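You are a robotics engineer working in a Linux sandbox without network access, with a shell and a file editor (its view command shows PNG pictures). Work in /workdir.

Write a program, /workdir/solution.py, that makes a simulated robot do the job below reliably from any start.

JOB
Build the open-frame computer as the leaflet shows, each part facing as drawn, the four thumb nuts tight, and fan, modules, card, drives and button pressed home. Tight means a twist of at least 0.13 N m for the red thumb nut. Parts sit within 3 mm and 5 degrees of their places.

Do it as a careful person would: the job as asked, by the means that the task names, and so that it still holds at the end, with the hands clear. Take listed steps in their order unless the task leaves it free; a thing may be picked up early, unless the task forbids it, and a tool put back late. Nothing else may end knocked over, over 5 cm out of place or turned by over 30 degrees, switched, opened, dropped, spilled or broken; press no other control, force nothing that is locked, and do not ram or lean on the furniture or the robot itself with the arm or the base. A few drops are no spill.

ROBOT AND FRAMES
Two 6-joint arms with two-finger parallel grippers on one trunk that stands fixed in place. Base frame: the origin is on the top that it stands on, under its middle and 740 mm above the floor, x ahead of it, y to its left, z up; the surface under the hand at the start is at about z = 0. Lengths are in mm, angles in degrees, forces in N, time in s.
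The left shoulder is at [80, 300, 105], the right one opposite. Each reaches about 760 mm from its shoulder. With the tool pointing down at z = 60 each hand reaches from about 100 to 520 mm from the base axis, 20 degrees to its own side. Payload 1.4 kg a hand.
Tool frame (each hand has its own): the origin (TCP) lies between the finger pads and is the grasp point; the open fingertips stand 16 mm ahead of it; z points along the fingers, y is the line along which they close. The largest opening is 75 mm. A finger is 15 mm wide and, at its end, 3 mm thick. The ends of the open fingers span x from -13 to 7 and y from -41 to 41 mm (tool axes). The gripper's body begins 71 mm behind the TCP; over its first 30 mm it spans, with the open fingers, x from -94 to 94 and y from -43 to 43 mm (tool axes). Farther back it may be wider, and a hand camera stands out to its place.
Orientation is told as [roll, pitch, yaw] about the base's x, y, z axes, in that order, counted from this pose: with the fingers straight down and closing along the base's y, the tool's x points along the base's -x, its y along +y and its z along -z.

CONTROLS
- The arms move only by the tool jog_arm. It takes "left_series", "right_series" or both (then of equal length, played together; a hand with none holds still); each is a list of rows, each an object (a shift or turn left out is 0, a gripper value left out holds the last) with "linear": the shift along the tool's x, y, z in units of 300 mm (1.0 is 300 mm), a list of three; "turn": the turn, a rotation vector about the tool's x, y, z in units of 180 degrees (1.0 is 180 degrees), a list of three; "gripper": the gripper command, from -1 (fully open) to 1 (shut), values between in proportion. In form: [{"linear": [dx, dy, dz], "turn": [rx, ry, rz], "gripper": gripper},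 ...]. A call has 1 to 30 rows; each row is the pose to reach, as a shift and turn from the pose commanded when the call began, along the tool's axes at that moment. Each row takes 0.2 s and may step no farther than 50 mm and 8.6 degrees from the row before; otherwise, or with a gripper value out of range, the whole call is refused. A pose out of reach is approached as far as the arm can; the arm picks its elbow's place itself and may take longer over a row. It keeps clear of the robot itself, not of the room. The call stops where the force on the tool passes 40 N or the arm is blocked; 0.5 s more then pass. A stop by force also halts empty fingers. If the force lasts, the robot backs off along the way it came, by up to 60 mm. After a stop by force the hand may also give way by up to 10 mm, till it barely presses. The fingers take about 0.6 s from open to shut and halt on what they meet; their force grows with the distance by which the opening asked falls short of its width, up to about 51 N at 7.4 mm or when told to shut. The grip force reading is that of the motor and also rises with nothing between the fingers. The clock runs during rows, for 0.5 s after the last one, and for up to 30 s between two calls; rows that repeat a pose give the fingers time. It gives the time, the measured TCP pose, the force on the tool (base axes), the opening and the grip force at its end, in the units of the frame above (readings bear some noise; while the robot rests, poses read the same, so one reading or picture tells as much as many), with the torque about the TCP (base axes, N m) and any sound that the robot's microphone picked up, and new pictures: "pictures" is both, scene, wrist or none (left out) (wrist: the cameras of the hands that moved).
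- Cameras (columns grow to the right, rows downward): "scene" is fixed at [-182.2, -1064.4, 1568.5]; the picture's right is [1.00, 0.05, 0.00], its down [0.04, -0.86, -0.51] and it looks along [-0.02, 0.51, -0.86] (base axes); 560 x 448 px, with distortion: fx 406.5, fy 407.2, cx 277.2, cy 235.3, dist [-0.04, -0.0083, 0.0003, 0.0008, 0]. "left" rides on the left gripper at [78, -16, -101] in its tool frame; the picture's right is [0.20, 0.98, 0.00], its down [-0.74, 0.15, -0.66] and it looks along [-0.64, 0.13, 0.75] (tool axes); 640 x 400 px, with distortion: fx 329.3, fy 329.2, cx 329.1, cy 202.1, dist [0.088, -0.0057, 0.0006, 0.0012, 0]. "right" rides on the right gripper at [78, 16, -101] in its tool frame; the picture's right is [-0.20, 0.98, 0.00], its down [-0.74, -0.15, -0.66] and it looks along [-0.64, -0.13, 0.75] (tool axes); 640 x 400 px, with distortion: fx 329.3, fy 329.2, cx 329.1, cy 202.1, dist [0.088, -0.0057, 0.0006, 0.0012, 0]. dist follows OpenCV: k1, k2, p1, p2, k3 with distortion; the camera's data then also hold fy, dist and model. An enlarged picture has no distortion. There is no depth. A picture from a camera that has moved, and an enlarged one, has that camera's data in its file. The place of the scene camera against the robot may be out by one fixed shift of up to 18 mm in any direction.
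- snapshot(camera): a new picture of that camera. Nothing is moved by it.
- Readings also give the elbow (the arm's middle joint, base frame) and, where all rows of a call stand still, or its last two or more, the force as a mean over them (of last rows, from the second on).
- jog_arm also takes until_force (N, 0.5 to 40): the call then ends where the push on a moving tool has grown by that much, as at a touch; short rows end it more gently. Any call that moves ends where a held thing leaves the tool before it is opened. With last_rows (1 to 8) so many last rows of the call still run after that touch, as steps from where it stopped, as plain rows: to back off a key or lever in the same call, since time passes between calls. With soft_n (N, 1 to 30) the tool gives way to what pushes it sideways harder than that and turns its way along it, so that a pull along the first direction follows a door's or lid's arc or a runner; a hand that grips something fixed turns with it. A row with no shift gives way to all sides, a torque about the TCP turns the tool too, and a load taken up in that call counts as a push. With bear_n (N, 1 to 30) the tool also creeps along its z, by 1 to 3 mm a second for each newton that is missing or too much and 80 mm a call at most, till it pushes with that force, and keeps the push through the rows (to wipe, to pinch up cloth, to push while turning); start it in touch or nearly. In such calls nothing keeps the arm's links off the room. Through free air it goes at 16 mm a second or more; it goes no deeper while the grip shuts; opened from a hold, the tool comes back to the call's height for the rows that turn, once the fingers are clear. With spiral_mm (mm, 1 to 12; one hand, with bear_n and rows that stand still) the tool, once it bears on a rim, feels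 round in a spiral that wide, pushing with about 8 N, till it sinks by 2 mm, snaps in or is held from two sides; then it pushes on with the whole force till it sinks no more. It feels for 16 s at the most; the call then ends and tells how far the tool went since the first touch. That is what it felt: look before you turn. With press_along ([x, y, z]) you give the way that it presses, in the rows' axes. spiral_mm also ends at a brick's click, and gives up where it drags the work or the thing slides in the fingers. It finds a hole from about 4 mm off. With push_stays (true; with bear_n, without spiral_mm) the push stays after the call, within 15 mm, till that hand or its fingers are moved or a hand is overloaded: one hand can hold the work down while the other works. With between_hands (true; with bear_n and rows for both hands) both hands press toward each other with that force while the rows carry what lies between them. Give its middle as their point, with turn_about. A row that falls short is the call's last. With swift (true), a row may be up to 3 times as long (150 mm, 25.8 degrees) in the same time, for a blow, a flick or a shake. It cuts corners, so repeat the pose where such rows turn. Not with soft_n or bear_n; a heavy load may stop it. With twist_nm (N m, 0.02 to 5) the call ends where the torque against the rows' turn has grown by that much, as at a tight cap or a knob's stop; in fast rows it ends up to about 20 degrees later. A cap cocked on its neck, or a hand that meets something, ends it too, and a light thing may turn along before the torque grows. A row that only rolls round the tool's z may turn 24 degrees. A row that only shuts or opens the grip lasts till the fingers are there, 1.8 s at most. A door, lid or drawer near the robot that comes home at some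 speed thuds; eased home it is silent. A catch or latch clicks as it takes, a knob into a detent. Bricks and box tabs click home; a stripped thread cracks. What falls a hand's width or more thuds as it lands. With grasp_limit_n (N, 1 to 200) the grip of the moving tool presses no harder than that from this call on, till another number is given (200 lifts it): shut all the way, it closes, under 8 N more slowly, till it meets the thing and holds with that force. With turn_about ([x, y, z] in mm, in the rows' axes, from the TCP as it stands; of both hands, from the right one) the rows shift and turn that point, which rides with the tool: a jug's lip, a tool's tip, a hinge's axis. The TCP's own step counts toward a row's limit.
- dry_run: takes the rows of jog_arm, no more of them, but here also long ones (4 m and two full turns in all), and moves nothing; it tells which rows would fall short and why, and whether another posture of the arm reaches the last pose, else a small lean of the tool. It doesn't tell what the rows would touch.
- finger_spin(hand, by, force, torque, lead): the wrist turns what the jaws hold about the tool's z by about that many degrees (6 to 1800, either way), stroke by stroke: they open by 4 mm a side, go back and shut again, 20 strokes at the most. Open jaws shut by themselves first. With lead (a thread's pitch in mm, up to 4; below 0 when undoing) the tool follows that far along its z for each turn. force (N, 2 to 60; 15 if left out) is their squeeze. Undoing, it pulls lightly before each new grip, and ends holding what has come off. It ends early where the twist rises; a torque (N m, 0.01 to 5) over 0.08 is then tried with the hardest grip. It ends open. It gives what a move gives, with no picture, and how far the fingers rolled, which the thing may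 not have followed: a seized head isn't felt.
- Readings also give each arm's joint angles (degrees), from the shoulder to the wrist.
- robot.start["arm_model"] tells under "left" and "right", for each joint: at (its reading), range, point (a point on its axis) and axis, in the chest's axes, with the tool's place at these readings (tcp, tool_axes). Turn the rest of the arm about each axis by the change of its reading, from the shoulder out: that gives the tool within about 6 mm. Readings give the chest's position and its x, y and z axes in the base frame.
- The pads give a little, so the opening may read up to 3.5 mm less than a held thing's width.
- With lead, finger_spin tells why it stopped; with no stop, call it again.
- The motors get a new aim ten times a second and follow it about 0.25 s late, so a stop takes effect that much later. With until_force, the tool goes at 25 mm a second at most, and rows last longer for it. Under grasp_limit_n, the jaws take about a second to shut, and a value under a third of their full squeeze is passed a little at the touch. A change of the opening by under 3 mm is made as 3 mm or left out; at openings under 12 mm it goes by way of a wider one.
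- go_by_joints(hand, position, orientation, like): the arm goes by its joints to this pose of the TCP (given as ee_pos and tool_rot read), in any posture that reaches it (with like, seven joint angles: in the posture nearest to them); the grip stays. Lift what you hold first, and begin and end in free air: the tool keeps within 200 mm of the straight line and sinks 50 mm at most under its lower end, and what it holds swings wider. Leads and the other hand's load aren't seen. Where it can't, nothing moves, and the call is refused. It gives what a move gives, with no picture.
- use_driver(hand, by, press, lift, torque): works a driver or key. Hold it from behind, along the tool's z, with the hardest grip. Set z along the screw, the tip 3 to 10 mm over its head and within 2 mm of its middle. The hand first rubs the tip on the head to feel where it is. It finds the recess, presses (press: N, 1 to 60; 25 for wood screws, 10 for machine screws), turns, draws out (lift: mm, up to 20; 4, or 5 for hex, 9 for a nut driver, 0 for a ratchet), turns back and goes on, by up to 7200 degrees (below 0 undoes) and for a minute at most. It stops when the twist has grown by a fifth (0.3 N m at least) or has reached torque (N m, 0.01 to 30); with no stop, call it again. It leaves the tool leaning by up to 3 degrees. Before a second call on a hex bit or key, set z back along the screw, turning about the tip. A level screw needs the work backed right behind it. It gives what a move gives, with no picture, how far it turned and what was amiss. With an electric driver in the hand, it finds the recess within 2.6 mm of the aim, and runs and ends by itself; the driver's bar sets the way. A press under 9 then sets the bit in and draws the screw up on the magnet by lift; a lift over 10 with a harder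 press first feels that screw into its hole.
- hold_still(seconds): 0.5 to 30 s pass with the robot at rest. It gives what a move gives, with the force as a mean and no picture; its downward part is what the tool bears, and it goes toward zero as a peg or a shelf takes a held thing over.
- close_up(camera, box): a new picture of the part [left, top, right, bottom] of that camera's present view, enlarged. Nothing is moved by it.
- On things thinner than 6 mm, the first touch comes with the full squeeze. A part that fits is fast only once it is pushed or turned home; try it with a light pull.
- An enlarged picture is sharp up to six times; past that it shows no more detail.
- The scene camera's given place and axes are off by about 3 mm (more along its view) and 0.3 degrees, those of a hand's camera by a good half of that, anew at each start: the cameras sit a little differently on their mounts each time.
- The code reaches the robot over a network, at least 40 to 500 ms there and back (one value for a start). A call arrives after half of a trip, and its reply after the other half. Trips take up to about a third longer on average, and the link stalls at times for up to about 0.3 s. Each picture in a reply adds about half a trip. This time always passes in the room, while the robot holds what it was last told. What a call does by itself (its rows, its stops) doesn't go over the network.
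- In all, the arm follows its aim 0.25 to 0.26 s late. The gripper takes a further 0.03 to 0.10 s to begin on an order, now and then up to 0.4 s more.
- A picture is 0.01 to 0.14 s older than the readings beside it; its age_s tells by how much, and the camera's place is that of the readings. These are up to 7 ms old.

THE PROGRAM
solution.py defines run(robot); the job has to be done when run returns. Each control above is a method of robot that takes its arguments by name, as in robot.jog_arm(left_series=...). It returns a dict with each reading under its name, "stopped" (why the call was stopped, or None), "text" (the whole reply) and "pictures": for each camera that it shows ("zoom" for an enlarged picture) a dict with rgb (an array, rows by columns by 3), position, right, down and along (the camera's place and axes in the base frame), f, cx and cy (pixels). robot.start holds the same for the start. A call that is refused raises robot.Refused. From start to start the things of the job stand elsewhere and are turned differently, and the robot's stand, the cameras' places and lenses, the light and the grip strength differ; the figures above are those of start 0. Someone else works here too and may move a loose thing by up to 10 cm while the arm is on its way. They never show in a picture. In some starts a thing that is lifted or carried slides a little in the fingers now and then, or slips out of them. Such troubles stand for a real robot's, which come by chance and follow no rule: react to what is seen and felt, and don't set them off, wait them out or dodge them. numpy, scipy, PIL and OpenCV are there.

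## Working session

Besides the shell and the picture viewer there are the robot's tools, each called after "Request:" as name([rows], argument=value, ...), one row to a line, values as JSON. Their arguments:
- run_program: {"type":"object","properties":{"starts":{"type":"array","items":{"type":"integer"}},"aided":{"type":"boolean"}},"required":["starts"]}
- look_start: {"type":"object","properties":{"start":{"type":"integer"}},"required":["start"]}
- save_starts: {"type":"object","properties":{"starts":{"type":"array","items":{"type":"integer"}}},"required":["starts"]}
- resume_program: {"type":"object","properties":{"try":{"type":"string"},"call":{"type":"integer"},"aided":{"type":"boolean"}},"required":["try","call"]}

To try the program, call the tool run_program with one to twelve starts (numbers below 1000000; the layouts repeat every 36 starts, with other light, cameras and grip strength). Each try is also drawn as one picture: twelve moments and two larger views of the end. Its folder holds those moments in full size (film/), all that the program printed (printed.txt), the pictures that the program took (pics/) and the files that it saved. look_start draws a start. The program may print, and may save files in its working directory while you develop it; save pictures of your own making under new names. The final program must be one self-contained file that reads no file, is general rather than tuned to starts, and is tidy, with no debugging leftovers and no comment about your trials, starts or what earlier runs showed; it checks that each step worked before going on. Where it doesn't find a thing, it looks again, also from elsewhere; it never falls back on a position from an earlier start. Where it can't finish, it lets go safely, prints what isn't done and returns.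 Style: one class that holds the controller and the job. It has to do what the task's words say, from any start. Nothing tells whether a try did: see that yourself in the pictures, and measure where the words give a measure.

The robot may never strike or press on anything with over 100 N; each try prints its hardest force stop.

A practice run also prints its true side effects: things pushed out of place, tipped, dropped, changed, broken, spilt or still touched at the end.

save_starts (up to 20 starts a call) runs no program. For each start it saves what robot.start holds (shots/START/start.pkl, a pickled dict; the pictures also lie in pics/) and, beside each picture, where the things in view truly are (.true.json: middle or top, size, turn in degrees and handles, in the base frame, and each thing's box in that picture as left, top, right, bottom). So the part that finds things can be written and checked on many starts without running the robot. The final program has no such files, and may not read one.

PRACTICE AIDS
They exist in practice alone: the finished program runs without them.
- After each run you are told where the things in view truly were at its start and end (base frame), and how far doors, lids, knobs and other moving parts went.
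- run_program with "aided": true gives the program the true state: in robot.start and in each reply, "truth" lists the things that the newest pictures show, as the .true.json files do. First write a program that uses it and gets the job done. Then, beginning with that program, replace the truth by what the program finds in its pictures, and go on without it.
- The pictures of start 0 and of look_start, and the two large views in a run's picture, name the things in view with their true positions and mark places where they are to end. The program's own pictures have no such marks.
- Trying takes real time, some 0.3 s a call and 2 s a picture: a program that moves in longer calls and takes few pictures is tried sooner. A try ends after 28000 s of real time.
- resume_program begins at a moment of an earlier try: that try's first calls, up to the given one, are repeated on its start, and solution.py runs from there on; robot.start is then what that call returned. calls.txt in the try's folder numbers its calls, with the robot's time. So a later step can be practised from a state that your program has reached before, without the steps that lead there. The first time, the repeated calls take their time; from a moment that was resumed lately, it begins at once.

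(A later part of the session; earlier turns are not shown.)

View /tmp/m.png

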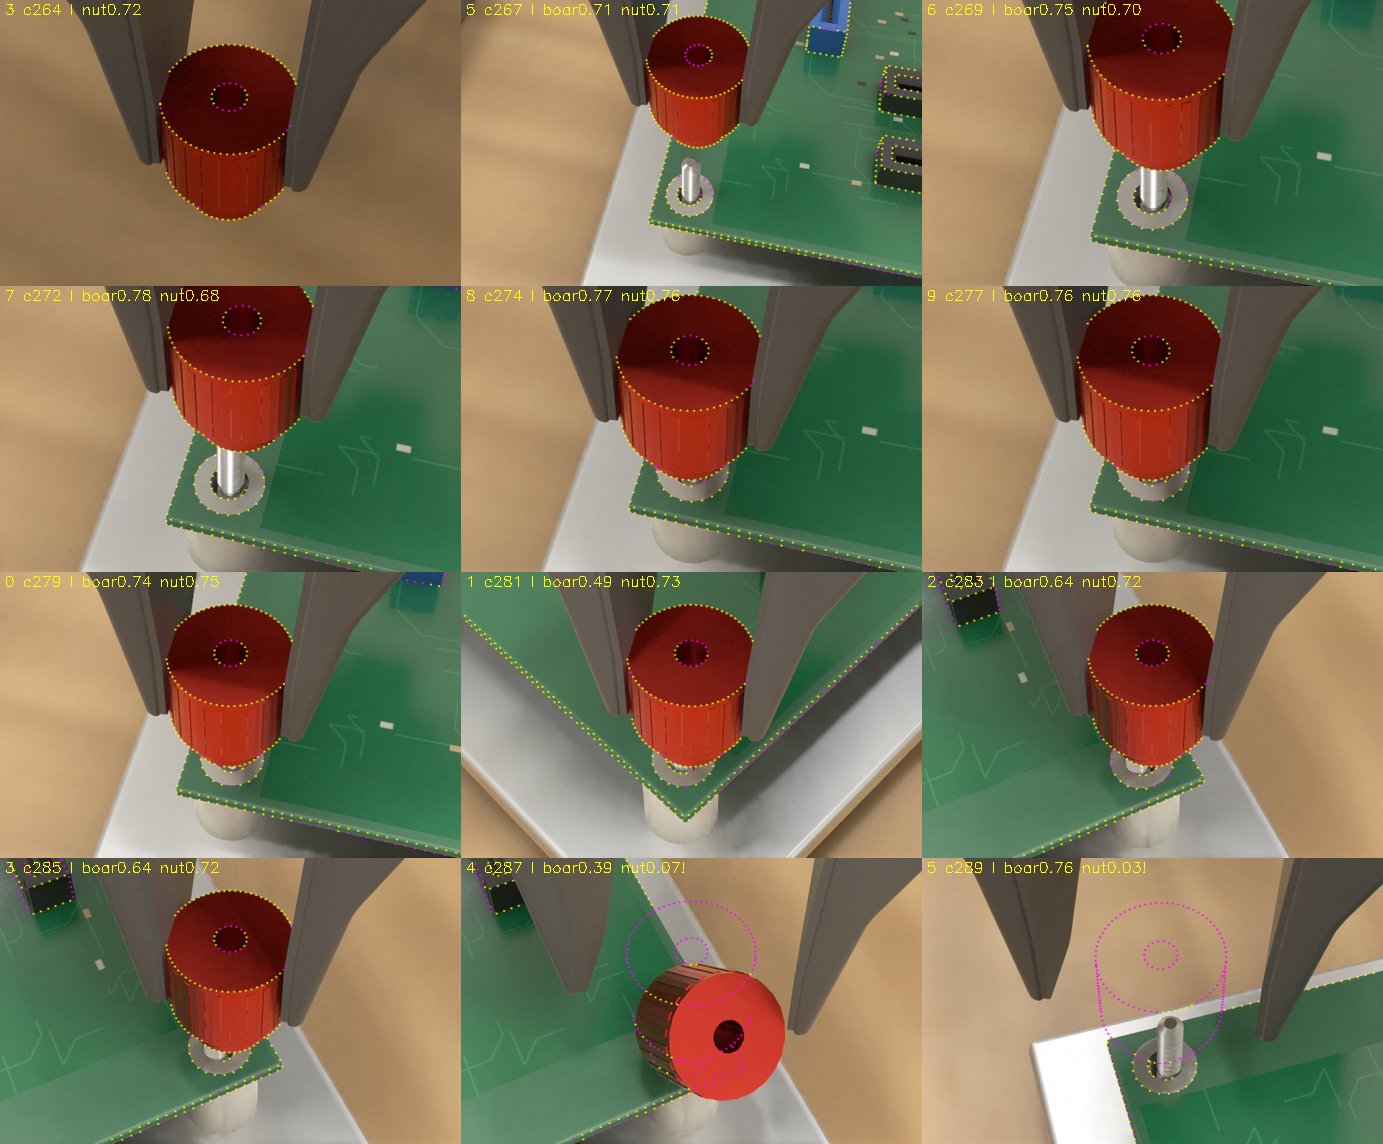

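```bash
cd /workdir; ls; wc -l src/*.py dev/*.py; cat solution.py
```

```text
dev
jl.py
k0.py
lagfit.py
last.sh
mk.sh
mont.py
pics
runs
see.py
shots
show.py
solution.py
src
start0
tab.py
   141 src/a_geom.py
   189 src/b_shapes.py
   166 src/c_vision.py
    50 src/d_parts.py
   403 src/e_ctrl.py
    22 src/f_find.py
   153 src/g_hand.py
   119 dev/base.py
    39 dev/calib.py
  1124 dev/core.py
    97 dev/harness.py
    74 dev/models.py
    16 dev/plot.py
    12 dev/rect.py
    34 dev/rough.py
    13 dev/t1.py
    10 dev/t2.py
     8 dev/t3.py
     5 dev/t4.py
    47 dev/t5.py
    23 dev/t6.py
    17 dev/t7.py
    13 dev/t8.py
    40 dev/t9.py
   176 dev/vis.py
  2991 total
import sys; sys.path.insert(0,'/workdir/dev')
from harness import *
def sweep(b,arm,A,T,angles,push=0):
    q=b.solve(arm,np.array([A@at(yaw=-a)@T for a in angles]));assert b.slack(arm,q).min()>0,b.slack(arm,q)
    last=b.joints(arm);cm=[]
    for g in q:
        d=np.clip((g-last)/.1,-1,1);last=g
        cm.append(b.command(arm,g,d)-push*jacobian(b.frames(arm,g),pose(p=A[:3,3]))[2]/DEG/STIFFNESS)
    b.drive(arm,cm+cm[-1:]);r=b.reply
    b.say('sweep',angles[-1],dd(between(A@at(yaw=-angles[-1])@T,b.tool(arm))),'F',r['left_force'],r['left_ft_torque'],arm.cmd-arm.read,arm.width,arm.read[5])
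def run(robot):
    b=Dev.restore(robot,'019_start21',277);b.cheat=True;b.verbose=1
    try:
        fr=b.all_of('frame')[0];bo=b.all_of('board')[0];arm=b.arms[0];t=arm.held
        def see():
            b.look(arm,[bo,t],b.where(t)[:3,3]+[0,0,5],70,t);b.say(ypr(inv(bo.T)@b.where(t)),[ypr(inv(bo.T)@T) for T in b.truth_of('nut')])
        A=bo.T@at(*HOLES[0],9.3);yaw=ypr(inv(A)@b.tool(arm)@DOWN)[3];T=at(z=23.5+1,yaw=yaw)@DOWN
        sweep(b,arm,A,T,[0,0,0],4);see()
        for a0,a1 in((0,60),(60,130)):
            sweep(b,arm,A,T,np.linspace(a0,a1,11),4);see()
        sweep(b,arm,A,T,[130]*3,0);see()
        b.set_fingers(arm,30);W=b.where(t);arm.held=None;b.restart(t,W,spread(.5,1));see()
        for it in range(5):
            A=bo.T@at(*HOLES[0],(inv(bo.T)@t.T)[2,3])
            sweep(b,arm,A,T,np.linspace(130,-60,27));see()
            b.set_fingers(arm,0,grasp_limit_n=20)
            sweep(b,arm,A,T,np.linspace(-60,130,27))
            b.set_fingers(arm,30);b.cov[t.states,t.states]+=spread([.2,.2,1.5],.2);see()
        b.checkpoint('nut')
    finally: b.dump()
```

```bash
cd /workdir; cat src/a_geom.py src/b_shapes.py
```

```text
"""Builds the open-frame computer.

Every part has a small solid model. The hand cameras fit these models to their pictures, and a Kalman
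filter turns the fits into the places of the parts and the errors of the arms' readings. Moves are planned
in joint space against the same models. Lengths are in mm, joint angles in degrees.
"""
import functools
import itertools
from types import SimpleNamespace as Record

import cv2
import numpy as np
from scipy.spatial.distance import cdist
from scipy.spatial.transform import Rotation

# ---------------------------------------------------------------- rigid motions

DEG = np.pi / 180
EYE = np.eye(4)


def pose(R=np.eye(3), p=(0, 0, 0)):
    T = np.eye(4)
    T[:3, :3], T[:3, 3] = R, p
    return T


def spin(vector):
    return cv2.Rodrigues(np.array(vector, float))[0]


def at(x=0., y=0., z=0., yaw=0., pitch=0., roll=0.):
    return pose(spin([0, 0, yaw * DEG]) @ spin([0, pitch * DEG, 0]) @ spin([roll * DEG, 0, 0]), (x, y, z))


def inv(T):
    return np.linalg.inv(T)


def apply(T, points):
    return np.asarray(points, float) @ T[:3, :3].T + T[:3, 3]


def nudge(T, step):
    """T moved by a shift and a rotation vector along its own axes."""
    return T @ pose(spin(step[3:]), step[:3])


def between(A, B):
    """The step with which nudge takes A to B."""
    D = inv(A) @ B
    return np.r_[D[:3, 3], Rotation.from_matrix(D[:3, :3]).as_rotvec()]


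def adjoint(T):
    """Carries a small step given in the frame T over to the frame that T is given in."""
    A = np.kron(np.eye(2), T[:3, :3])
    A[:3, 3:] = np.cross(T[:3, 3], T[:3, :3].T).T
    return A


def spread(shift, turn):
    """A covariance of steps from deviations in mm and degrees."""
    return np.diag(np.r_[np.ones(3) * shift, np.ones(3) * turn * DEG] ** 2)


def norm(v):
    return np.linalg.norm(v, axis=-1)


# ---------------------------------------------------------------- the arm

DOWN = at(pitch=180)
LINKS = [((0, 0, 0), 2), ((20, 0, 0), 1), ((0, 0, 264), 1), ((245, 0, 60), 1), ((74, 0, 0), 2), ((0, 0, 0), 0)]
FLANGE = at(166.3, 0, -44, pitch=90)
LOW = np.array([-140, -80, -64, -88, -88, -118.])
HIGH = np.array([140, 118, 85, 88, 88, 118.])
FRICTION = np.array([[-.4, 0, 0, -.55, -.68, -.76], [.4, 0, 0, .55, .68, .76]])
FRICTION_BY_LOAD = np.array([[0, -1.3, -1.25, -2.4, -2, -2], [0, .93, .9, 1.8, 2, 2]])
SCATTER = np.array([.1, .3, .45, .2, .1, .1])
STIFFNESS = np.array([80, 80, 80, 10, 10, 10]) * 1000 * DEG
FINGER = [(-71, -94, 7, 2, 28), (-52, -67.5, 5.1, 3.8, 25.1), (-10.4, -28.5, 5.35, .67, 7.6), (15, -6.3, 5.7, 0, 2.93),
          (16, -3, 4, 0, 2)]
OPEN = 75.


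def chain(base, q):
    """The frames of the six links and of the tool, for any number of postures."""
    q = np.asarray(q, float) * DEG
    T, frames = base, []
    for joint, (offset, axis) in enumerate(LINKS):
        link = np.tile(pose(p=offset), q.shape[:-1] + (1, 1))
        a, b = (axis + 1) % 3, (axis + 2) % 3
        link[..., a, a] = link[..., b, b] = np.cos(q[..., joint])
        link[..., b, a] = np.sin(q[..., joint])
        link[..., a, b] = -link[..., b, a]
        T = T @ link
        frames.append(T)
    return np.stack(frames + [T @ FLANGE], -3)


def posture(base, tool):
    """The joint angles for tool poses; NaN where they are too far."""
    T = inv(base) @ tool @ inv(FLANGE)
    x, y, z = np.moveaxis(T[..., :3, 3], -1, 0)
    swing = np.arctan2(y, x)
    c, s = np.cos(swing)[..., None], np.sin(swing)[..., None]
    out, across = c * T[..., 0, :3] + s * T[..., 1, :3], c * T[..., 1, :3] - s * T[..., 0, :3]
    pitch = np.arctan2(-T[..., 2, 0], out[..., 0])
    pitch = np.where(pitch < -2, pitch + 2 * np.pi, pitch)
    r, h = np.hypot(x, y) - 20 - 74 * np.cos(pitch), z + 74 * np.sin(pitch)
    d, upper, fore = np.hypot(r, h), 264, np.hypot(245, 60)
    with np.errstate(invalid='ignore'):
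        shoulder = np.pi / 2 - np.arctan2(h, r) - np.arccos((upper ** 2 + d * d - fore ** 2) / (2 * upper * d))
        elbow = np.pi / 2 + np.arctan2(60, 245) - np.arccos((upper ** 2 + fore ** 2 - d * d) / (2 * upper * fore))
    return np.stack([swing, shoulder, elbow, pitch - shoulder - elbow, np.arcsin(np.clip(across[..., 0], -1, 1)),
                     np.arctan2(-across[..., 2], across[..., 1])], -1) / DEG


def jacobian(frames, T):
    """The step of the frame T, riding on the tool, for a degree of each joint."""
    axes = np.array([frames[j][:3, axis] for j, (_, axis) in enumerate(LINKS)]) * DEG
    return np.c_[np.cross(axes, T[:3, 3] - frames[:6, :3, 3]) @ T[:3, :3], axes @ T[:3, :3]].T


def hand_balls(width, side):
    """Balls (x, y, z, radius) that fill the fingers, the gripper and its camera."""
    balls = []
    for z in (14.5, 10, 4, -3, -11, -21, -34, -49, -64):
        back, front, thick = (np.interp(z, [f[0] for f in FINGER], [f[k] for f in FINGER]) for k in (1, 2, 4))
        r = thick / 2
        for x in np.linspace(back + r, front - r, 4):
            balls += [(x, sign * (width / 2 + r), z, r * (1 if z > -15 else 1.15)) for sign in (-1, 1)]
    balls += [(x, y, -88, 23) for x in (-74, -44, -14) for y in (-36, 0, 36)]
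    balls += [(-44, 0, -120, 40), (-44, 0, -160, 42), (30, -8 * side, -118, 14), (78, -16 * side, -103, 25)]
    return np.array(balls)


ARM_BALLS = ([(1, (0, 0, z), 46) for z in (70, 135, 200, 264)] + [(2, (x, 0, 60), 42) for x in (60, 120, 180, 245)]
             + [(3, (37, 0, 0), 40), (3, (74, 0, 55), 42)])

# ---------------------------------------------------------------- solid models

COLOURS = dict(wood=(165, 115, 65), pcb=(32, 105, 56), black=(42, 42, 42), hole=(14, 14, 14), blue=(40, 85, 155),
               cream=(215, 205, 180), yellow=(225, 185, 50), plate=(172, 172, 170), white=(215, 212, 200),
               red=(165, 25, 15), purple=(95, 50, 140), orange=(215, 115, 45), green=(65, 160, 70),
               grey=(108, 108, 108), steel=(150, 150, 150), teal=(22, 48, 54))
INK = .03


def prism(outline, z0, z1, colour, weight=1., T=EYE, top=None, circle=None):
    """A convex solid. Its weight tells how much its edges count in a fit."""
    outline = np.array(outline, float)
    return Record(foot=outline, top=outline if top is None else np.array(top, float), z=(z0, z1), colour=colour,
                  weight=weight, T=T, circle=circle)


def oblong(x0, x1, y0, y1):
    return [(x0, y0), (x1, y0), (x1, y1), (x0, y1)]


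def box(x, y, length, width, *rest):
    return prism(oblong(x - length / 2, x + length / 2, y - width / 2, y + width / 2), *rest)


def disc(x, y, r, *rest):
    a = np.arange(16) * np.pi / 8
    return prism(np.c_[x + 1.01 * r * np.cos(a), y + 1.01 * r * np.sin(a)], *rest, circle=(x, y, r))


def ticks(length, step):
    n = max(int(length / step + .4), 1)
    return (np.arange(n)[:, None] + .5) / n


def solid_edges(s, step):
    """Rows of point, tangent and radius; a radius marks the outline of a cylinder, which depends on the view."""
    (z0, z1), runs = s.z, []
    levels = [(s.top, z1)] if z1 - z0 < .3 else [(s.foot, z0), (s.top, z1)]

    def line(a, b, radius=0.):
        u = ticks(norm(b - a), step)
        runs.append(np.c_[a + u * (b - a), 0 * u + (b - a) / norm(b - a), 0 * u + radius])

    if s.circle:
        x, y, r = s.circle
        a = ticks(max(6.3 * r, 16 * step), step) * 2 * np.pi
        runs += [np.c_[x + r * np.cos(a), y + r * np.sin(a), z + 0 * a, -np.sin(a), np.cos(a), 0 * a, 0 * a]
                 for _, z in levels]
        for sign in (-1, 1)[:2 * len(levels) - 2]:
            line(np.r_[x, y, z0], np.r_[x, y, z1], sign * r)
    else:
        for i in range(len(s.foot)):
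            for ring, z in levels:
                line(np.r_[ring[i - 1], z], np.r_[ring[i], z])
            if len(levels) > 1:
                line(np.r_[s.foot[i], z0], np.r_[s.top[i], z1])
    rows = np.concatenate(runs)
    return np.c_[apply(s.T, rows[:, :3]), rows[:, 3:6] @ s.T[:3, :3].T, rows[:, 6]]


def shape(solids, step=.8):
    """Prepares solids for ray casting (planes), for fitting (edge points) and for planning (boxes)."""
    planes, edges, corners, boxes = [], [np.zeros((0, 9))], [], []
    for k, s in enumerate(solids):
        foot, top = np.insert(s.foot, 2, s.z[0], 1), np.insert(s.top, 2, s.z[1], 1)
        n = np.cross(np.roll(foot, -1, 0) - foot, top - foot)
        n = np.r_[n / norm(n)[:, None], [[0, 0, 1], [0, 0, -1]]]
        d = (n * np.r_[foot, top[:1], foot[:1]]).sum(1)
        n = n @ s.T[:3, :3].T
        planes.append(np.c_[n, d + n @ s.T[:3, 3], np.full(len(n), k)])
        own = np.r_[foot, top]
        corners.append(apply(s.T, own))
        if s.z[1] - s.z[0] > .3:
            boxes.append((s.T @ pose(p=(own.min(0) + own.max(0)) / 2), np.ptp(own, axis=0) / 2))
        if s.weight:
            rows = solid_edges(s, step)
            edges.append(np.c_[rows, np.full(len(rows), k), np.full(len(rows), s.weight)])
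    planes, corners = np.concatenate(planes).astype(np.float32), np.concatenate(corners)
    owner = planes[:, 4].astype(int)
    hull = np.concatenate([apply(T, list(itertools.product(*(np.linspace(-h, h, int(h / 9) + 2) for h in half))))
                           for T, half in sorted(boxes, key=lambda b: -np.sort(b[1])[1:].prod())[:3]])
    return Record(normals=planes[:, :3], offsets=planes[:, 3], owner=owner,
                  first=np.searchsorted(owner, np.arange(len(solids))), edges=np.concatenate(edges), hull=hull,
                  names=np.array([s.colour for s in solids]), colours=np.array([COLOURS[s.colour] for s in solids], float),
                  middle=(corners.min(0) + corners.max(0)) / 2, radius=norm(np.ptp(corners, axis=0)) / 2,
                  box_poses=np.array([b[0] for b in boxes]), box_halves=np.array([b[1] for b in boxes]))


def gripper_shape(width, weight=0.):
    solids = [box(-42, 0, 104, 110, -110, -68, 'black', 0)]
    for sign in (-1, 1):
        rings = [oblong(back, front, *sorted(sign * (width / 2 + np.array([gap, thick]))))
                 for _, back, front, gap, thick in FINGER]
        solids += [prism(rings[k], FINGER[k][0], FINGER[k + 1][0], 'black', weight * (k > 0), top=rings[k + 1])
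                   for k in range(4)]
    return shape(solids)


CORNERS = [(-1, -1), (1, 1), (-1, 1), (1, -1)]
HOLES = [(94.3 * a, 77.3 * b) for a, b in CORNERS]
POSTS = [(-33, 8.1), (77.2, 8.1)]
SOCKET = (22.1, 8.1)
SLOTS = [(16, -42), (16, -62)]
CARD_SLOT = (-69.1, 14.1)
BOARD_X = -52
BAYS = [(133.7, 40.3), (93.6, 40.3)]
RING = (113.7, -55)
PLATE_Z = 16.
STUD = 30.


def frame_solids():
    solids = [box(0, 0, 336, 195.4, -5.4, 0, 'plate'), disc(*RING, 19, 0, 16.2, 'black'),
              disc(*RING, 10.6, 16.2, 16.2 + INK, 'hole', .5)]
    for (x, y), top in zip(HOLES, (STUD, STUD, STUD - 4, STUD - 4)):
        solids += [disc(BOARD_X + x, y, 2, 0, top - 2, 'steel'), disc(BOARD_X + x, y, .8, top - 2, top, 'steel', 0)]
    for x, y in BAYS:
        solids += [box(x, y, 15.6, 78.6, 0, 24.1, 'black'), box(x, y, 10.5, 73.8, 24.1, 24.1 + INK, 'hole', .5)]
    return solids


def board_solids():
    sx, sy = SOCKET
    solids = [box(0, 0, 203, 170, -1.6, 0, 'pcb'), box(sx, sy, 45, 45, 0, 2.7, 'cream'),
              prism([(-9.1, -23), (1.3, -23), (-9.1, -12.6)], 0, INK, 'yellow'),
              box(22.1, 49.9, 64.2, 15.2, 0, 19.8, 'black', .3), box(*CARD_SLOT, 9.1, 91.6, 0, 10, 'blue')]
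    for x, y in HOLES:
        solids += [disc(x, y, 5.1, 0, INK, 'white', 2), disc(x, y, 2.65, 0, 2 * INK, 'steel')]
    for x, y in SLOTS:
        solids += [box(x, y, 140.6, 8.5, 0, 7.15, 'black'), box(x, y, 136.1, 4, 7.15, 7.15 + INK, 'hole', .3)]
    for a, b in CORNERS:
        solids += [box(sx + 21 * a, sy + 15.25 * b, 3.2, 7.1, 2.7, 5.4, 'cream', .5),
                   box(sx + 15.25 * a, sy + 21 * b, 7.1, 3.2, 2.7, 5.4, 'cream', .5)]
    for x, y in POSTS:
        solids += [disc(x, y, 4, 0, 11.6, 'steel', 0), disc(x, y, 2, 11.6, 24.5, 'steel', .5),
                   disc(x, y, .8, 24.5, 26.5, 'steel', 0)]
    for k in range(4):
        solids += [disc(-22.1 - 8 * k, 48.2, 3, 0, 7.5, 'steel', 0), disc(-22.1 - 8 * k, 48.2, 2.8, 7.5, 7.5 + INK, 'white', .5)]
    return solids + [box(x, 74.3, length, 22, 0, height, 'steel', .5)
                     for x, length, height in ((-36.1, 18, 23.7), (-12, 20, 29.7), (14, 20, 29.7), (40.1, 18, 17.7))]


def cut_square(half, cut):
    return [(cut - half, -half), (half, -half), (half, half), (-half, half), (-half, cut - half)]


def sink_solids():
    solids = [box(0, 0, 54.9, 56, 3, 28.4, 'steel'), box(0, 0, 128, 15.9, 3, 5.2, 'black', 1.5),
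              box(0, 0, 30, 30, 0, 3, 'steel', 0)]
    for a in (-1, 1):
        solids += [disc(55 * a, 0, 3, 5.2, 5.2 + INK, 'steel', 2), disc(23.5 * a, 23.5 * a, 2, 28.4, 35, 'steel', .5)]
    return solids


def card_solids():
    solids = [box(0, -2, 16.3, 140, 12.6, 70.1, 'black'), box(.2, -42, 12.2, 47.9, 70.1, 70.1 + INK, 'green', 2),
              box(0, 68.7, 18, 1.3, 12.6, 76, 'steel', .5), box(0, 2.9, 1.6, 84, 0, 12.6, 'yellow', 0)]
    face = at(8.15, yaw=90, roll=90)
    for y in (-37.6, 25.3):
        solids += [disc(y, 38.2, 25.4, 0, INK, 'green', 1, face), disc(y, 38.2, 22.6, 0, 2 * INK, 'black', 1, face)]
    return solids


SHAPES = dict(
    frame=shape(frame_solids(), 1.5),
    board=shape(board_solids(), 1.5),
    spacer=shape([disc(0, 0, 6.5, 0, 16, 'white'), disc(0, 0, 2.5, 16, 16 + INK, 'grey')]),
    nut=shape([disc(0, 0, 9, 6.4, 20, 'red'), disc(0, 0, 6.1, 0, 6.4, 'red'), disc(0, 0, 2.3, 20, 20 + INK, 'hole')]),
    button=shape([disc(0, 0, 10, 0, 13.2, 'black'), disc(0, 0, 13.5, 13.2, 21.4, 'steel'),
                  disc(0, 0, 9.55, 21.4, 23.4, 'green')]),
    chip=shape([prism(cut_square(19, 5.1), 0, 1.5, 'pcb'), prism(cut_square(16.1, 8), 1.5, 4.4, 'steel'),
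                prism([(-11.2, -11.2), (-.9, -11.2), (-11.2, -.9)], 4.4, 4.4 + INK, 'yellow')]),
    sink=shape(sink_solids()),
    fan=shape([box(0, 0, 56, 56, 0, 15, 'black'), disc(0, 0, 26.3, 15, 15 + INK, 'teal', .5),
               disc(0, 0, 8, 15, 15 + 2 * INK, 'white', 2)]
              + [disc(23.6 * a, 23.6 * b, 2.2, 15, 15 + INK, 'hole', 2) for a, b in CORNERS]),
    module=shape([box(0, 0, 133, 6.5, 7.5, 34, 'white'), box(46.4, 0, 30.4, 6.9, 27.6, 34.4, 'purple', 2),
                  box(0, 0, 133, 1.3, 0, 7.5, 'pcb', 0)]),
    card=shape(card_solids()),
    drive=shape([box(0, 0, 6.6, 70, 0, 100, 'blue'), box(0, 28, 7.2, 15, 94.2, 100.3, 'orange', 2),
                 box(0, 61.5, 57.2, 60.7, 0, INK, 'white', 1, at(3.3, yaw=90, roll=90))]),
    chip_stand=shape([box(0, 0, 48, 48, 0, 3, 'black'), box(0, 0, 26, 26, 3, 14, 'black', 0)]),
    module_stand=shape([box(0, 0, 152, 70, 0, 10.5, 'grey')]),
    card_stand=shape([box(0, 0, 60, 120, 0, 15, 'grey')]),
    drive_stand=shape([box(0, 0, 80, 90, 0, 22, 'grey')]),
    board_stand=shape([box(0, 0, 136, 140, 0, 20, 'grey', 0)]),
    leaflet=shape([box(0, -3, 420, 6, 0, 297, 'white', 1, at(0, -96, 0, roll=-27))], 3),
)
```

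```bash
cd /workdir; cat src/c_vision.py src/d_parts.py
```

```text
# ---------------------------------------------------------------- fitting models to pictures

OPPONENT = np.array([[1 / 3, 1 / 3, 1 / 3], [1.1, -1.1, 0], [.55, .55, -1.1]])


def camera_pose(picture):
    u, _, v = np.linalg.svd(np.array([picture['right'], picture['down'], picture['along']]).T)
    return pose(u @ v, picture['position'])


def make_view(picture):
    """The picture without lens distortion."""
    rgb, f, centre = picture['rgb'], picture['f'], np.array([picture['cx'], picture['cy']])
    valid = np.ones(rgb.shape[:2], bool)
    if 'dist' in picture:
        height, width = valid.shape
        old = np.array([[f, 0, centre[0]], [0, picture['fy'], centre[1]], [0, 0, 1]])
        f, centre = f * 1.125, centre * 1.125 - [20, 6]
        new = np.array([[f, 0, centre[0]], [0, f, centre[1]], [0, 0, 1]])
        x, y = cv2.initUndistortRectifyMap(old, np.array(picture['dist']), None, new, (width + 40, height + 38), cv2.CV_32FC1)
        valid = (x > 0) & (y > 0) & (x < width - 1) & (y < height - 1)
        rgb = cv2.remap(rgb, x, y, cv2.INTER_CUBIC, borderMode=cv2.BORDER_REPLICATE)
    valid[:3] = valid[-3:] = valid[:, :3] = valid[:, -3:] = False
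    return Record(rgb=rgb, f=f, centre=centre, valid=valid, blurred={})


def project(view, X):
    return view.f * X[..., :2] / np.maximum(X[..., 2:], 1) + view.centre


def rays(view, pixels):
    d = np.c_[(pixels - view.centre) / view.f, np.ones(len(pixels))]
    return d / norm(d)[:, None]


def lookup(image, pixels):
    """The image at these pixels, its border standing for all that lies beyond."""
    index = np.clip(np.rint(pixels), 0, [image.shape[1] - 1, image.shape[0] - 1]).astype(int)
    return image[index[..., 1], index[..., 0]]


def cast(scene, directions, up):
    """Sends rays from the origin into a list of (shape, pose): range, what is hit, its shade and whether it mirrors."""
    n = len(directions)
    ranges, hit, shiny = np.full(n, 1e5), np.full(n, -1), np.zeros(n, bool)
    shade = np.tile(np.array(COLOURS['wood'], float), (n, 1))
    for number, (model, T) in enumerate(scene):
        middle = apply(T, model.middle)
        along = directions @ middle
        k = np.flatnonzero((middle @ middle - along ** 2 < model.radius ** 2) & (along > -model.radius))
        if not len(k):
            continue
        slope = (directions[k] @ T[:3, :3]).astype(np.float32) @ model.normals.T
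        slope[slope == 0] = 1e-9
        t = (model.offsets + model.normals @ (T[:3, 3] @ T[:3, :3]).astype(np.float32)) / slope
        entering = np.where(slope < 0, t, -1e6)
        near = np.maximum.reduceat(entering, model.first, 1)
        near[(near > np.minimum.reduceat(np.where(slope > 0, t, 1e6), model.first, 1)) | (near < 0)] = 1e6
        closer = near.min(1) < ranges[k]
        k, near = k[closer], near[closer]
        solid = near.argmin(1)
        face = np.where(model.owner == solid[:, None], entering[closer], -1e7).argmax(1)
        light = .6 + .4 * np.clip(model.normals[face] @ (up @ T[:3, :3]), -.5, 1)
        ranges[k], hit[k], shiny[k] = near.min(1), number * 1000 + solid, model.names[solid] == 'steel'
        shade[k] = model.colours[solid] * light[:, None]
    return ranges, hit, shade, shiny


def visible_edges(view, model, M, others, most):
    """The edge points of the model at M (camera frame) that show, with the step in colour expected across each."""
    E = model.edges
    X, t = apply(M, E[:, :3]), E[:, 3:6] @ M[:3, :3].T
    k = E[:, 6] != 0
    v = X[k] - t[k] * (X[k] * t[k]).sum(1)[:, None]
    d = norm(v)[:, None] + 1e-6
    sine = np.clip(E[k, 6:7] / d, -.9, .9)
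    X[k] += E[k, 6:7] * (np.cross(t[k], v) * np.sqrt(1 - sine ** 2) - sine * v) / d
    u, tangent = project(view, X), t[:, :2] - X[:, :2] * t[:, 2:] / np.maximum(X[:, 2:], 1)
    k = np.flatnonzero((X[:, 2] > 15) & lookup(view.valid, u) & (norm(tangent) > .15))
    k = k[np.linspace(0, len(k) - 1, min(len(k), 3 * most)).astype(int)]
    u, X, n = u[k], X[k], np.c_[-tangent[k, 1], tangent[k, 0]] / norm(tangent[k])[:, None]
    side = n * max(1., view.f / 600)
    ranges, hit, shade, shiny = (a.reshape((3, len(k)) + a.shape[1:])
                                 for a in cast([(model, M)] + others, rays(view, np.r_[u - side, u + side, u]), view.up))
    change = (np.log(shade[1] + 10) - np.log(shade[0] + 10)) @ OPPONENT.T
    g = np.flatnonzero((ranges[2] > norm(X) - .8) & (hit[:2] == E[k, 7]).any(0) & (norm(change) > .12))
    cell = np.floor(u[g] / 3.5) @ [3, 3000] + np.rint(np.abs(n[g, 0]) * 2)
    g = g[np.sort(np.unique(cell, return_index=True)[1])]
    g = g[np.linspace(0, len(g) - 1, min(len(g), most)).astype(int)]
    X, n = X[g], n[g]
    slope = view.f / X[:, 2:] * np.c_[n, -(n * X[:, :2]).sum(1) / X[:, 2]] @ M[:3, :3]
    return Record(u=u[g], n=n, change=change[g], shiny=shiny[:2].any(0)[g], crease=(hit[0] == hit[1])[g],
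                  weight=E[k[g], 8], J=np.c_[slope, np.cross(apply(inv(M), X), slope)])


def edge_candidates(view, e, reach, blur, count):
    """For each edge point, where picture edges cross its normal and how well each looks like the one expected."""
    if blur not in view.blurred:
        view.blurred[blur] = cv2.GaussianBlur(view.rgb.astype(np.float32), (0, 0), blur)
    step = max(.5, .6 * blur)
    offsets = np.arange(-np.ceil(reach / step) - 2, np.ceil(reach / step) + 3) * step
    P = e.u[:, None] + offsets[:, None] * e.n[:, None]
    along = np.c_[-e.n[:, 1], e.n[:, 0]][:, None] * max(1.5, 1.5 * blur)
    profile = sum(cv2.remap(view.blurred[blur], (P + a * along).astype(np.float32), None, cv2.INTER_LINEAR,
                            borderMode=cv2.BORDER_REPLICATE) for a in (-1, 0, 1)) / 3
    slope, offsets = norm(profile[:, 2:] - profile[:, :-2]), offsets[1:-1]
    h = int(np.ceil(1.6 * max(blur, .9) / step))
    logs = np.log(np.pad(profile, ((0, 0), (h, h), (0, 0)), 'edge') + 10) @ OPPONENT.T.astype(np.float32)
    change = (logs[:, 2 * h:] - logs[:, :-2 * h])[:, 1:-1]
    size, expected, tint = norm(change) + 1e-6, norm(e.change)[:, None], norm(e.change[:, 1:])[:, None] + 1e-6
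    cosine = np.einsum('nki,ni->nk', change, e.change) / size / expected
    tinted = np.einsum('nki,ni->nk', change[..., 1:], e.change[:, 1:]) / tint ** 2
    like = np.clip((cosine - .1) / .7, 0, 1)
    like = np.where(tint > .3, np.maximum(like * np.clip(.3 + 4 * tinted, .15, 1), np.clip(tinted / .45, 0, .9)), like)
    unsure = (e.shiny | e.crease)[:, None] | (expected < .45)
    like = np.maximum(like, .6 * unsure)
    faint = np.where(unsure, .08, np.clip(.25 * expected, .1, .3))
    peak = np.zeros(slope.shape, bool)
    peak[:, 1:-1] = (slope[:, 1:-1] > np.maximum(slope[:, :-2], 1.5 * step)) & (slope[:, 1:-1] >= slope[:, 2:])
    quality = like * size ** 2 / (size ** 2 + faint ** 2) * peak * lookup(view.valid, P[:, 1:-1])
    j = np.argsort(-quality * (1 - .3 * np.abs(offsets) / reach), 1)[:, :count]
    i, inner = np.arange(len(j))[:, None], np.clip(j, 1, len(offsets) - 2)
    a, b, c = slope[i, inner - 1], slope[i, inner], slope[i, inner + 1]
    return offsets[j] + step * np.clip(.5 * (a - c) / np.minimum(a - 2 * b + c, -1e-6), -.5, .5), quality[i, j]


def fit(view, model, prior, cov, others, rng, start=None):
    """The likeliest pose of the model in the camera frame, its information matrix and the share of edges found."""
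    M, stiffness, fine = prior if start is None else start, inv(cov), float(np.clip(view.f / 900, .7, 1.5))
    for attempt in range(6):
        e = visible_edges(view, model, M, others, 250 if attempt < 1 else 400)
        if len(e.u) < 8:
            return None
        J, away, weight = e.J, between(prior, M), e.weight * min(1., 120 / e.weight.sum())
        doubt = np.sqrt(np.percentile(((J @ cov) * J).sum(1), 85))
        reach = np.clip(2.8 * doubt, 4 * fine, 60 * fine)
        offsets, quality = edge_candidates(view, e, reach, fine if reach < 14 * fine else 2 * fine, 4 if reach < 15 else 7)
        steps, scales = np.zeros((1, 6)), np.geomspace(1.8 * fine, .7 * fine, 6)
        if doubt > 1.2 * fine:
            scale = max(doubt / 5, 1.2 * fine)
            steps = np.r_[steps, 1.2 * rng.standard_normal((int(min(150 * doubt, 2500)), 6)) @ np.linalg.cholesky(cov).T]
            grid = np.linspace(-reach, reach, 61)[:, None]
            table = (quality[:, None] * np.exp(-.5 * ((grid - offsets[:, None]) / scale) ** 2)).max(2) * weight[:, None]
            table[:, [0, -1]] = 0
            cells = np.clip(np.rint((steps @ J.T + reach) * 30 / reach), 0, 60).astype(int)
            merit = table[np.arange(len(J)), cells].sum(1) - .25 * ((steps + away) @ stiffness * (steps + away)).sum(1)
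            steps, scales = steps[np.argsort(-merit)[:10]], np.geomspace(1.3 * scale, max(fine, scale / 3), 8)
        for scale in scales:
            errors = offsets - (steps @ J.T)[..., None]
            belief = quality * np.exp(-.5 * (errors / scale) ** 2)
            total = belief.sum(2)
            trust = weight * total / (total + .15) / scale ** 2
            info = (J.T * trust[:, None]) @ J
            pull = (trust * (belief * errors).sum(2) / (total + 1e-9)) @ J - (steps + away) @ stiffness
            steps = steps + np.linalg.solve(info + stiffness, pull[..., None])[..., 0]
        best = (belief.max(2) @ weight - .25 * ((steps + away) @ stiffness * (steps + away)).sum(1)).argmax()
        M, moved = nudge(M, steps[best]), J @ steps[best]
        if len(steps) == 1 and np.abs(moved).max() < 1.5 * fine:
            break
        cov = inv(stiffness + info[best] / (30 if len(steps) > 1 else 5))
    found = (quality * np.exp(-.5 * ((offsets - moved[:, None]) / (1.2 * fine)) ** 2)).max(1)
    step, score, count = between(prior, M), found @ weight / weight.sum(), e.weight.sum()
    return Record(M=M, step=step, info=info[best], score=score, count=count,
                  good=score > .33 + 2 / count and step @ stiffness @ step < 60)


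# ---------------------------------------------------------------- how each part is handled

PAD = 9.
BACK = 40.
ANY_YAW = range(0, 360, 15)


def grips(width, yaws, spots, leans, extra=0.):
    """Tool poses in a part's frame that put the pads on these spots, closing across the part's y turned by each yaw."""
    return [(at(x, y, z + .05 * abs(lean), yaw, lean) @ DOWN @ at(z=-PAD), width, extra + cost + (lean / 25) ** 2)
            for yaw in yaws for x, y, z, cost in spots for lean in leans]


def part(all_grips, turns, play, rise, mouth, push, stands, weight=0.):
    """turns: the yaws that look alike; play: room beside each finger; rise: the lift that frees it; mouth: how far it
    goes into its place; push: the force that seats it; stands: whether it can be put down on the table."""
    tools, widths, costs = map(np.array, zip(*all_grips))
    return Record(grips=tools, widths=widths, costs=costs, turns=np.array([at(yaw=yaw) for yaw in turns]),
                  round=len(turns) > 4, play=play, rise=rise, mouth=mouth, push=push, stands=stands, weight=weight)


LEANS = range(-60, 61, 10)
PARTS = dict(
    spacer=part(grips(13, ANY_YAW, [(0, 0, 11, 0)], LEANS), ANY_YAW, 8, 12, STUD, 3, True),
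    nut=part(grips(18, ANY_YAW, [(0, 0, 14.5, 0)], [0]), ANY_YAW, 8, 12, 3, 3, True),
    button=part(grips(27, ANY_YAW, [(0, 0, 21.5, 0)], LEANS), ANY_YAW, 8, 12, 13.2, 25, True),
    chip=part(grips(38, range(0, 360, 90), [(0, 0, 6.2, 0)], range(-30, 31, 5)), [0], 6, 10, 2.7, 2, False),
    sink=part(grips(56, (0, 180), [(0, 0, 22, 0)], LEANS) + grips(55, (90, 270), [(0, 0, 23, 0)], LEANS, .5),
              (0, 180), 8, 12, 16.4, 4, True),
    fan=part(grips(56, range(0, 360, 90), [(0, 0, 10, 0)], LEANS), range(0, 360, 90), 8, 12, 6.6, 20, True),
    module=part(grips(6.6, (0, 180), [(x, 0, 26, abs(x) / 20) for x in range(-54, 55, 18)], LEANS), [0], 7, 14, 6, 28, False),
    card=part(grips(16.3, (90, 270), [(0, y, 58, abs(y) / 20) for y in range(-54, 55, 18)], LEANS), [0], 9, 18, 9, 28, False),
    drive=part(grips(6.8, (90, 270), [(0, y, z, abs(y) / 20 + (88 - z) / 40) for y, z in
                                      ((0, 88), (-12, 88), (12, 88), (-24, 88), (24, 88), (-24, 66), (24, 66))], LEANS),
               [0], 7, 26, 24, 25, False),
    board=part(grips(43, (0, 180), [(2, 63.8, 12, 0)], range(-30, 31, 10)), [0], 6, 20, STUD - 16, 4, False, 3),
)


def cheapest(costs, extra):
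    """The index and the whole cost of the best entry, working out the dear extra cost only where it matters."""
    costs, known = costs.copy(), set()
    while True:
        k = np.unravel_index(costs.argmin(), costs.shape)
        if k in known or costs[k] == np.inf:
            return k, costs[k]
        costs[k] += extra(*k)
        known.add(k)
```

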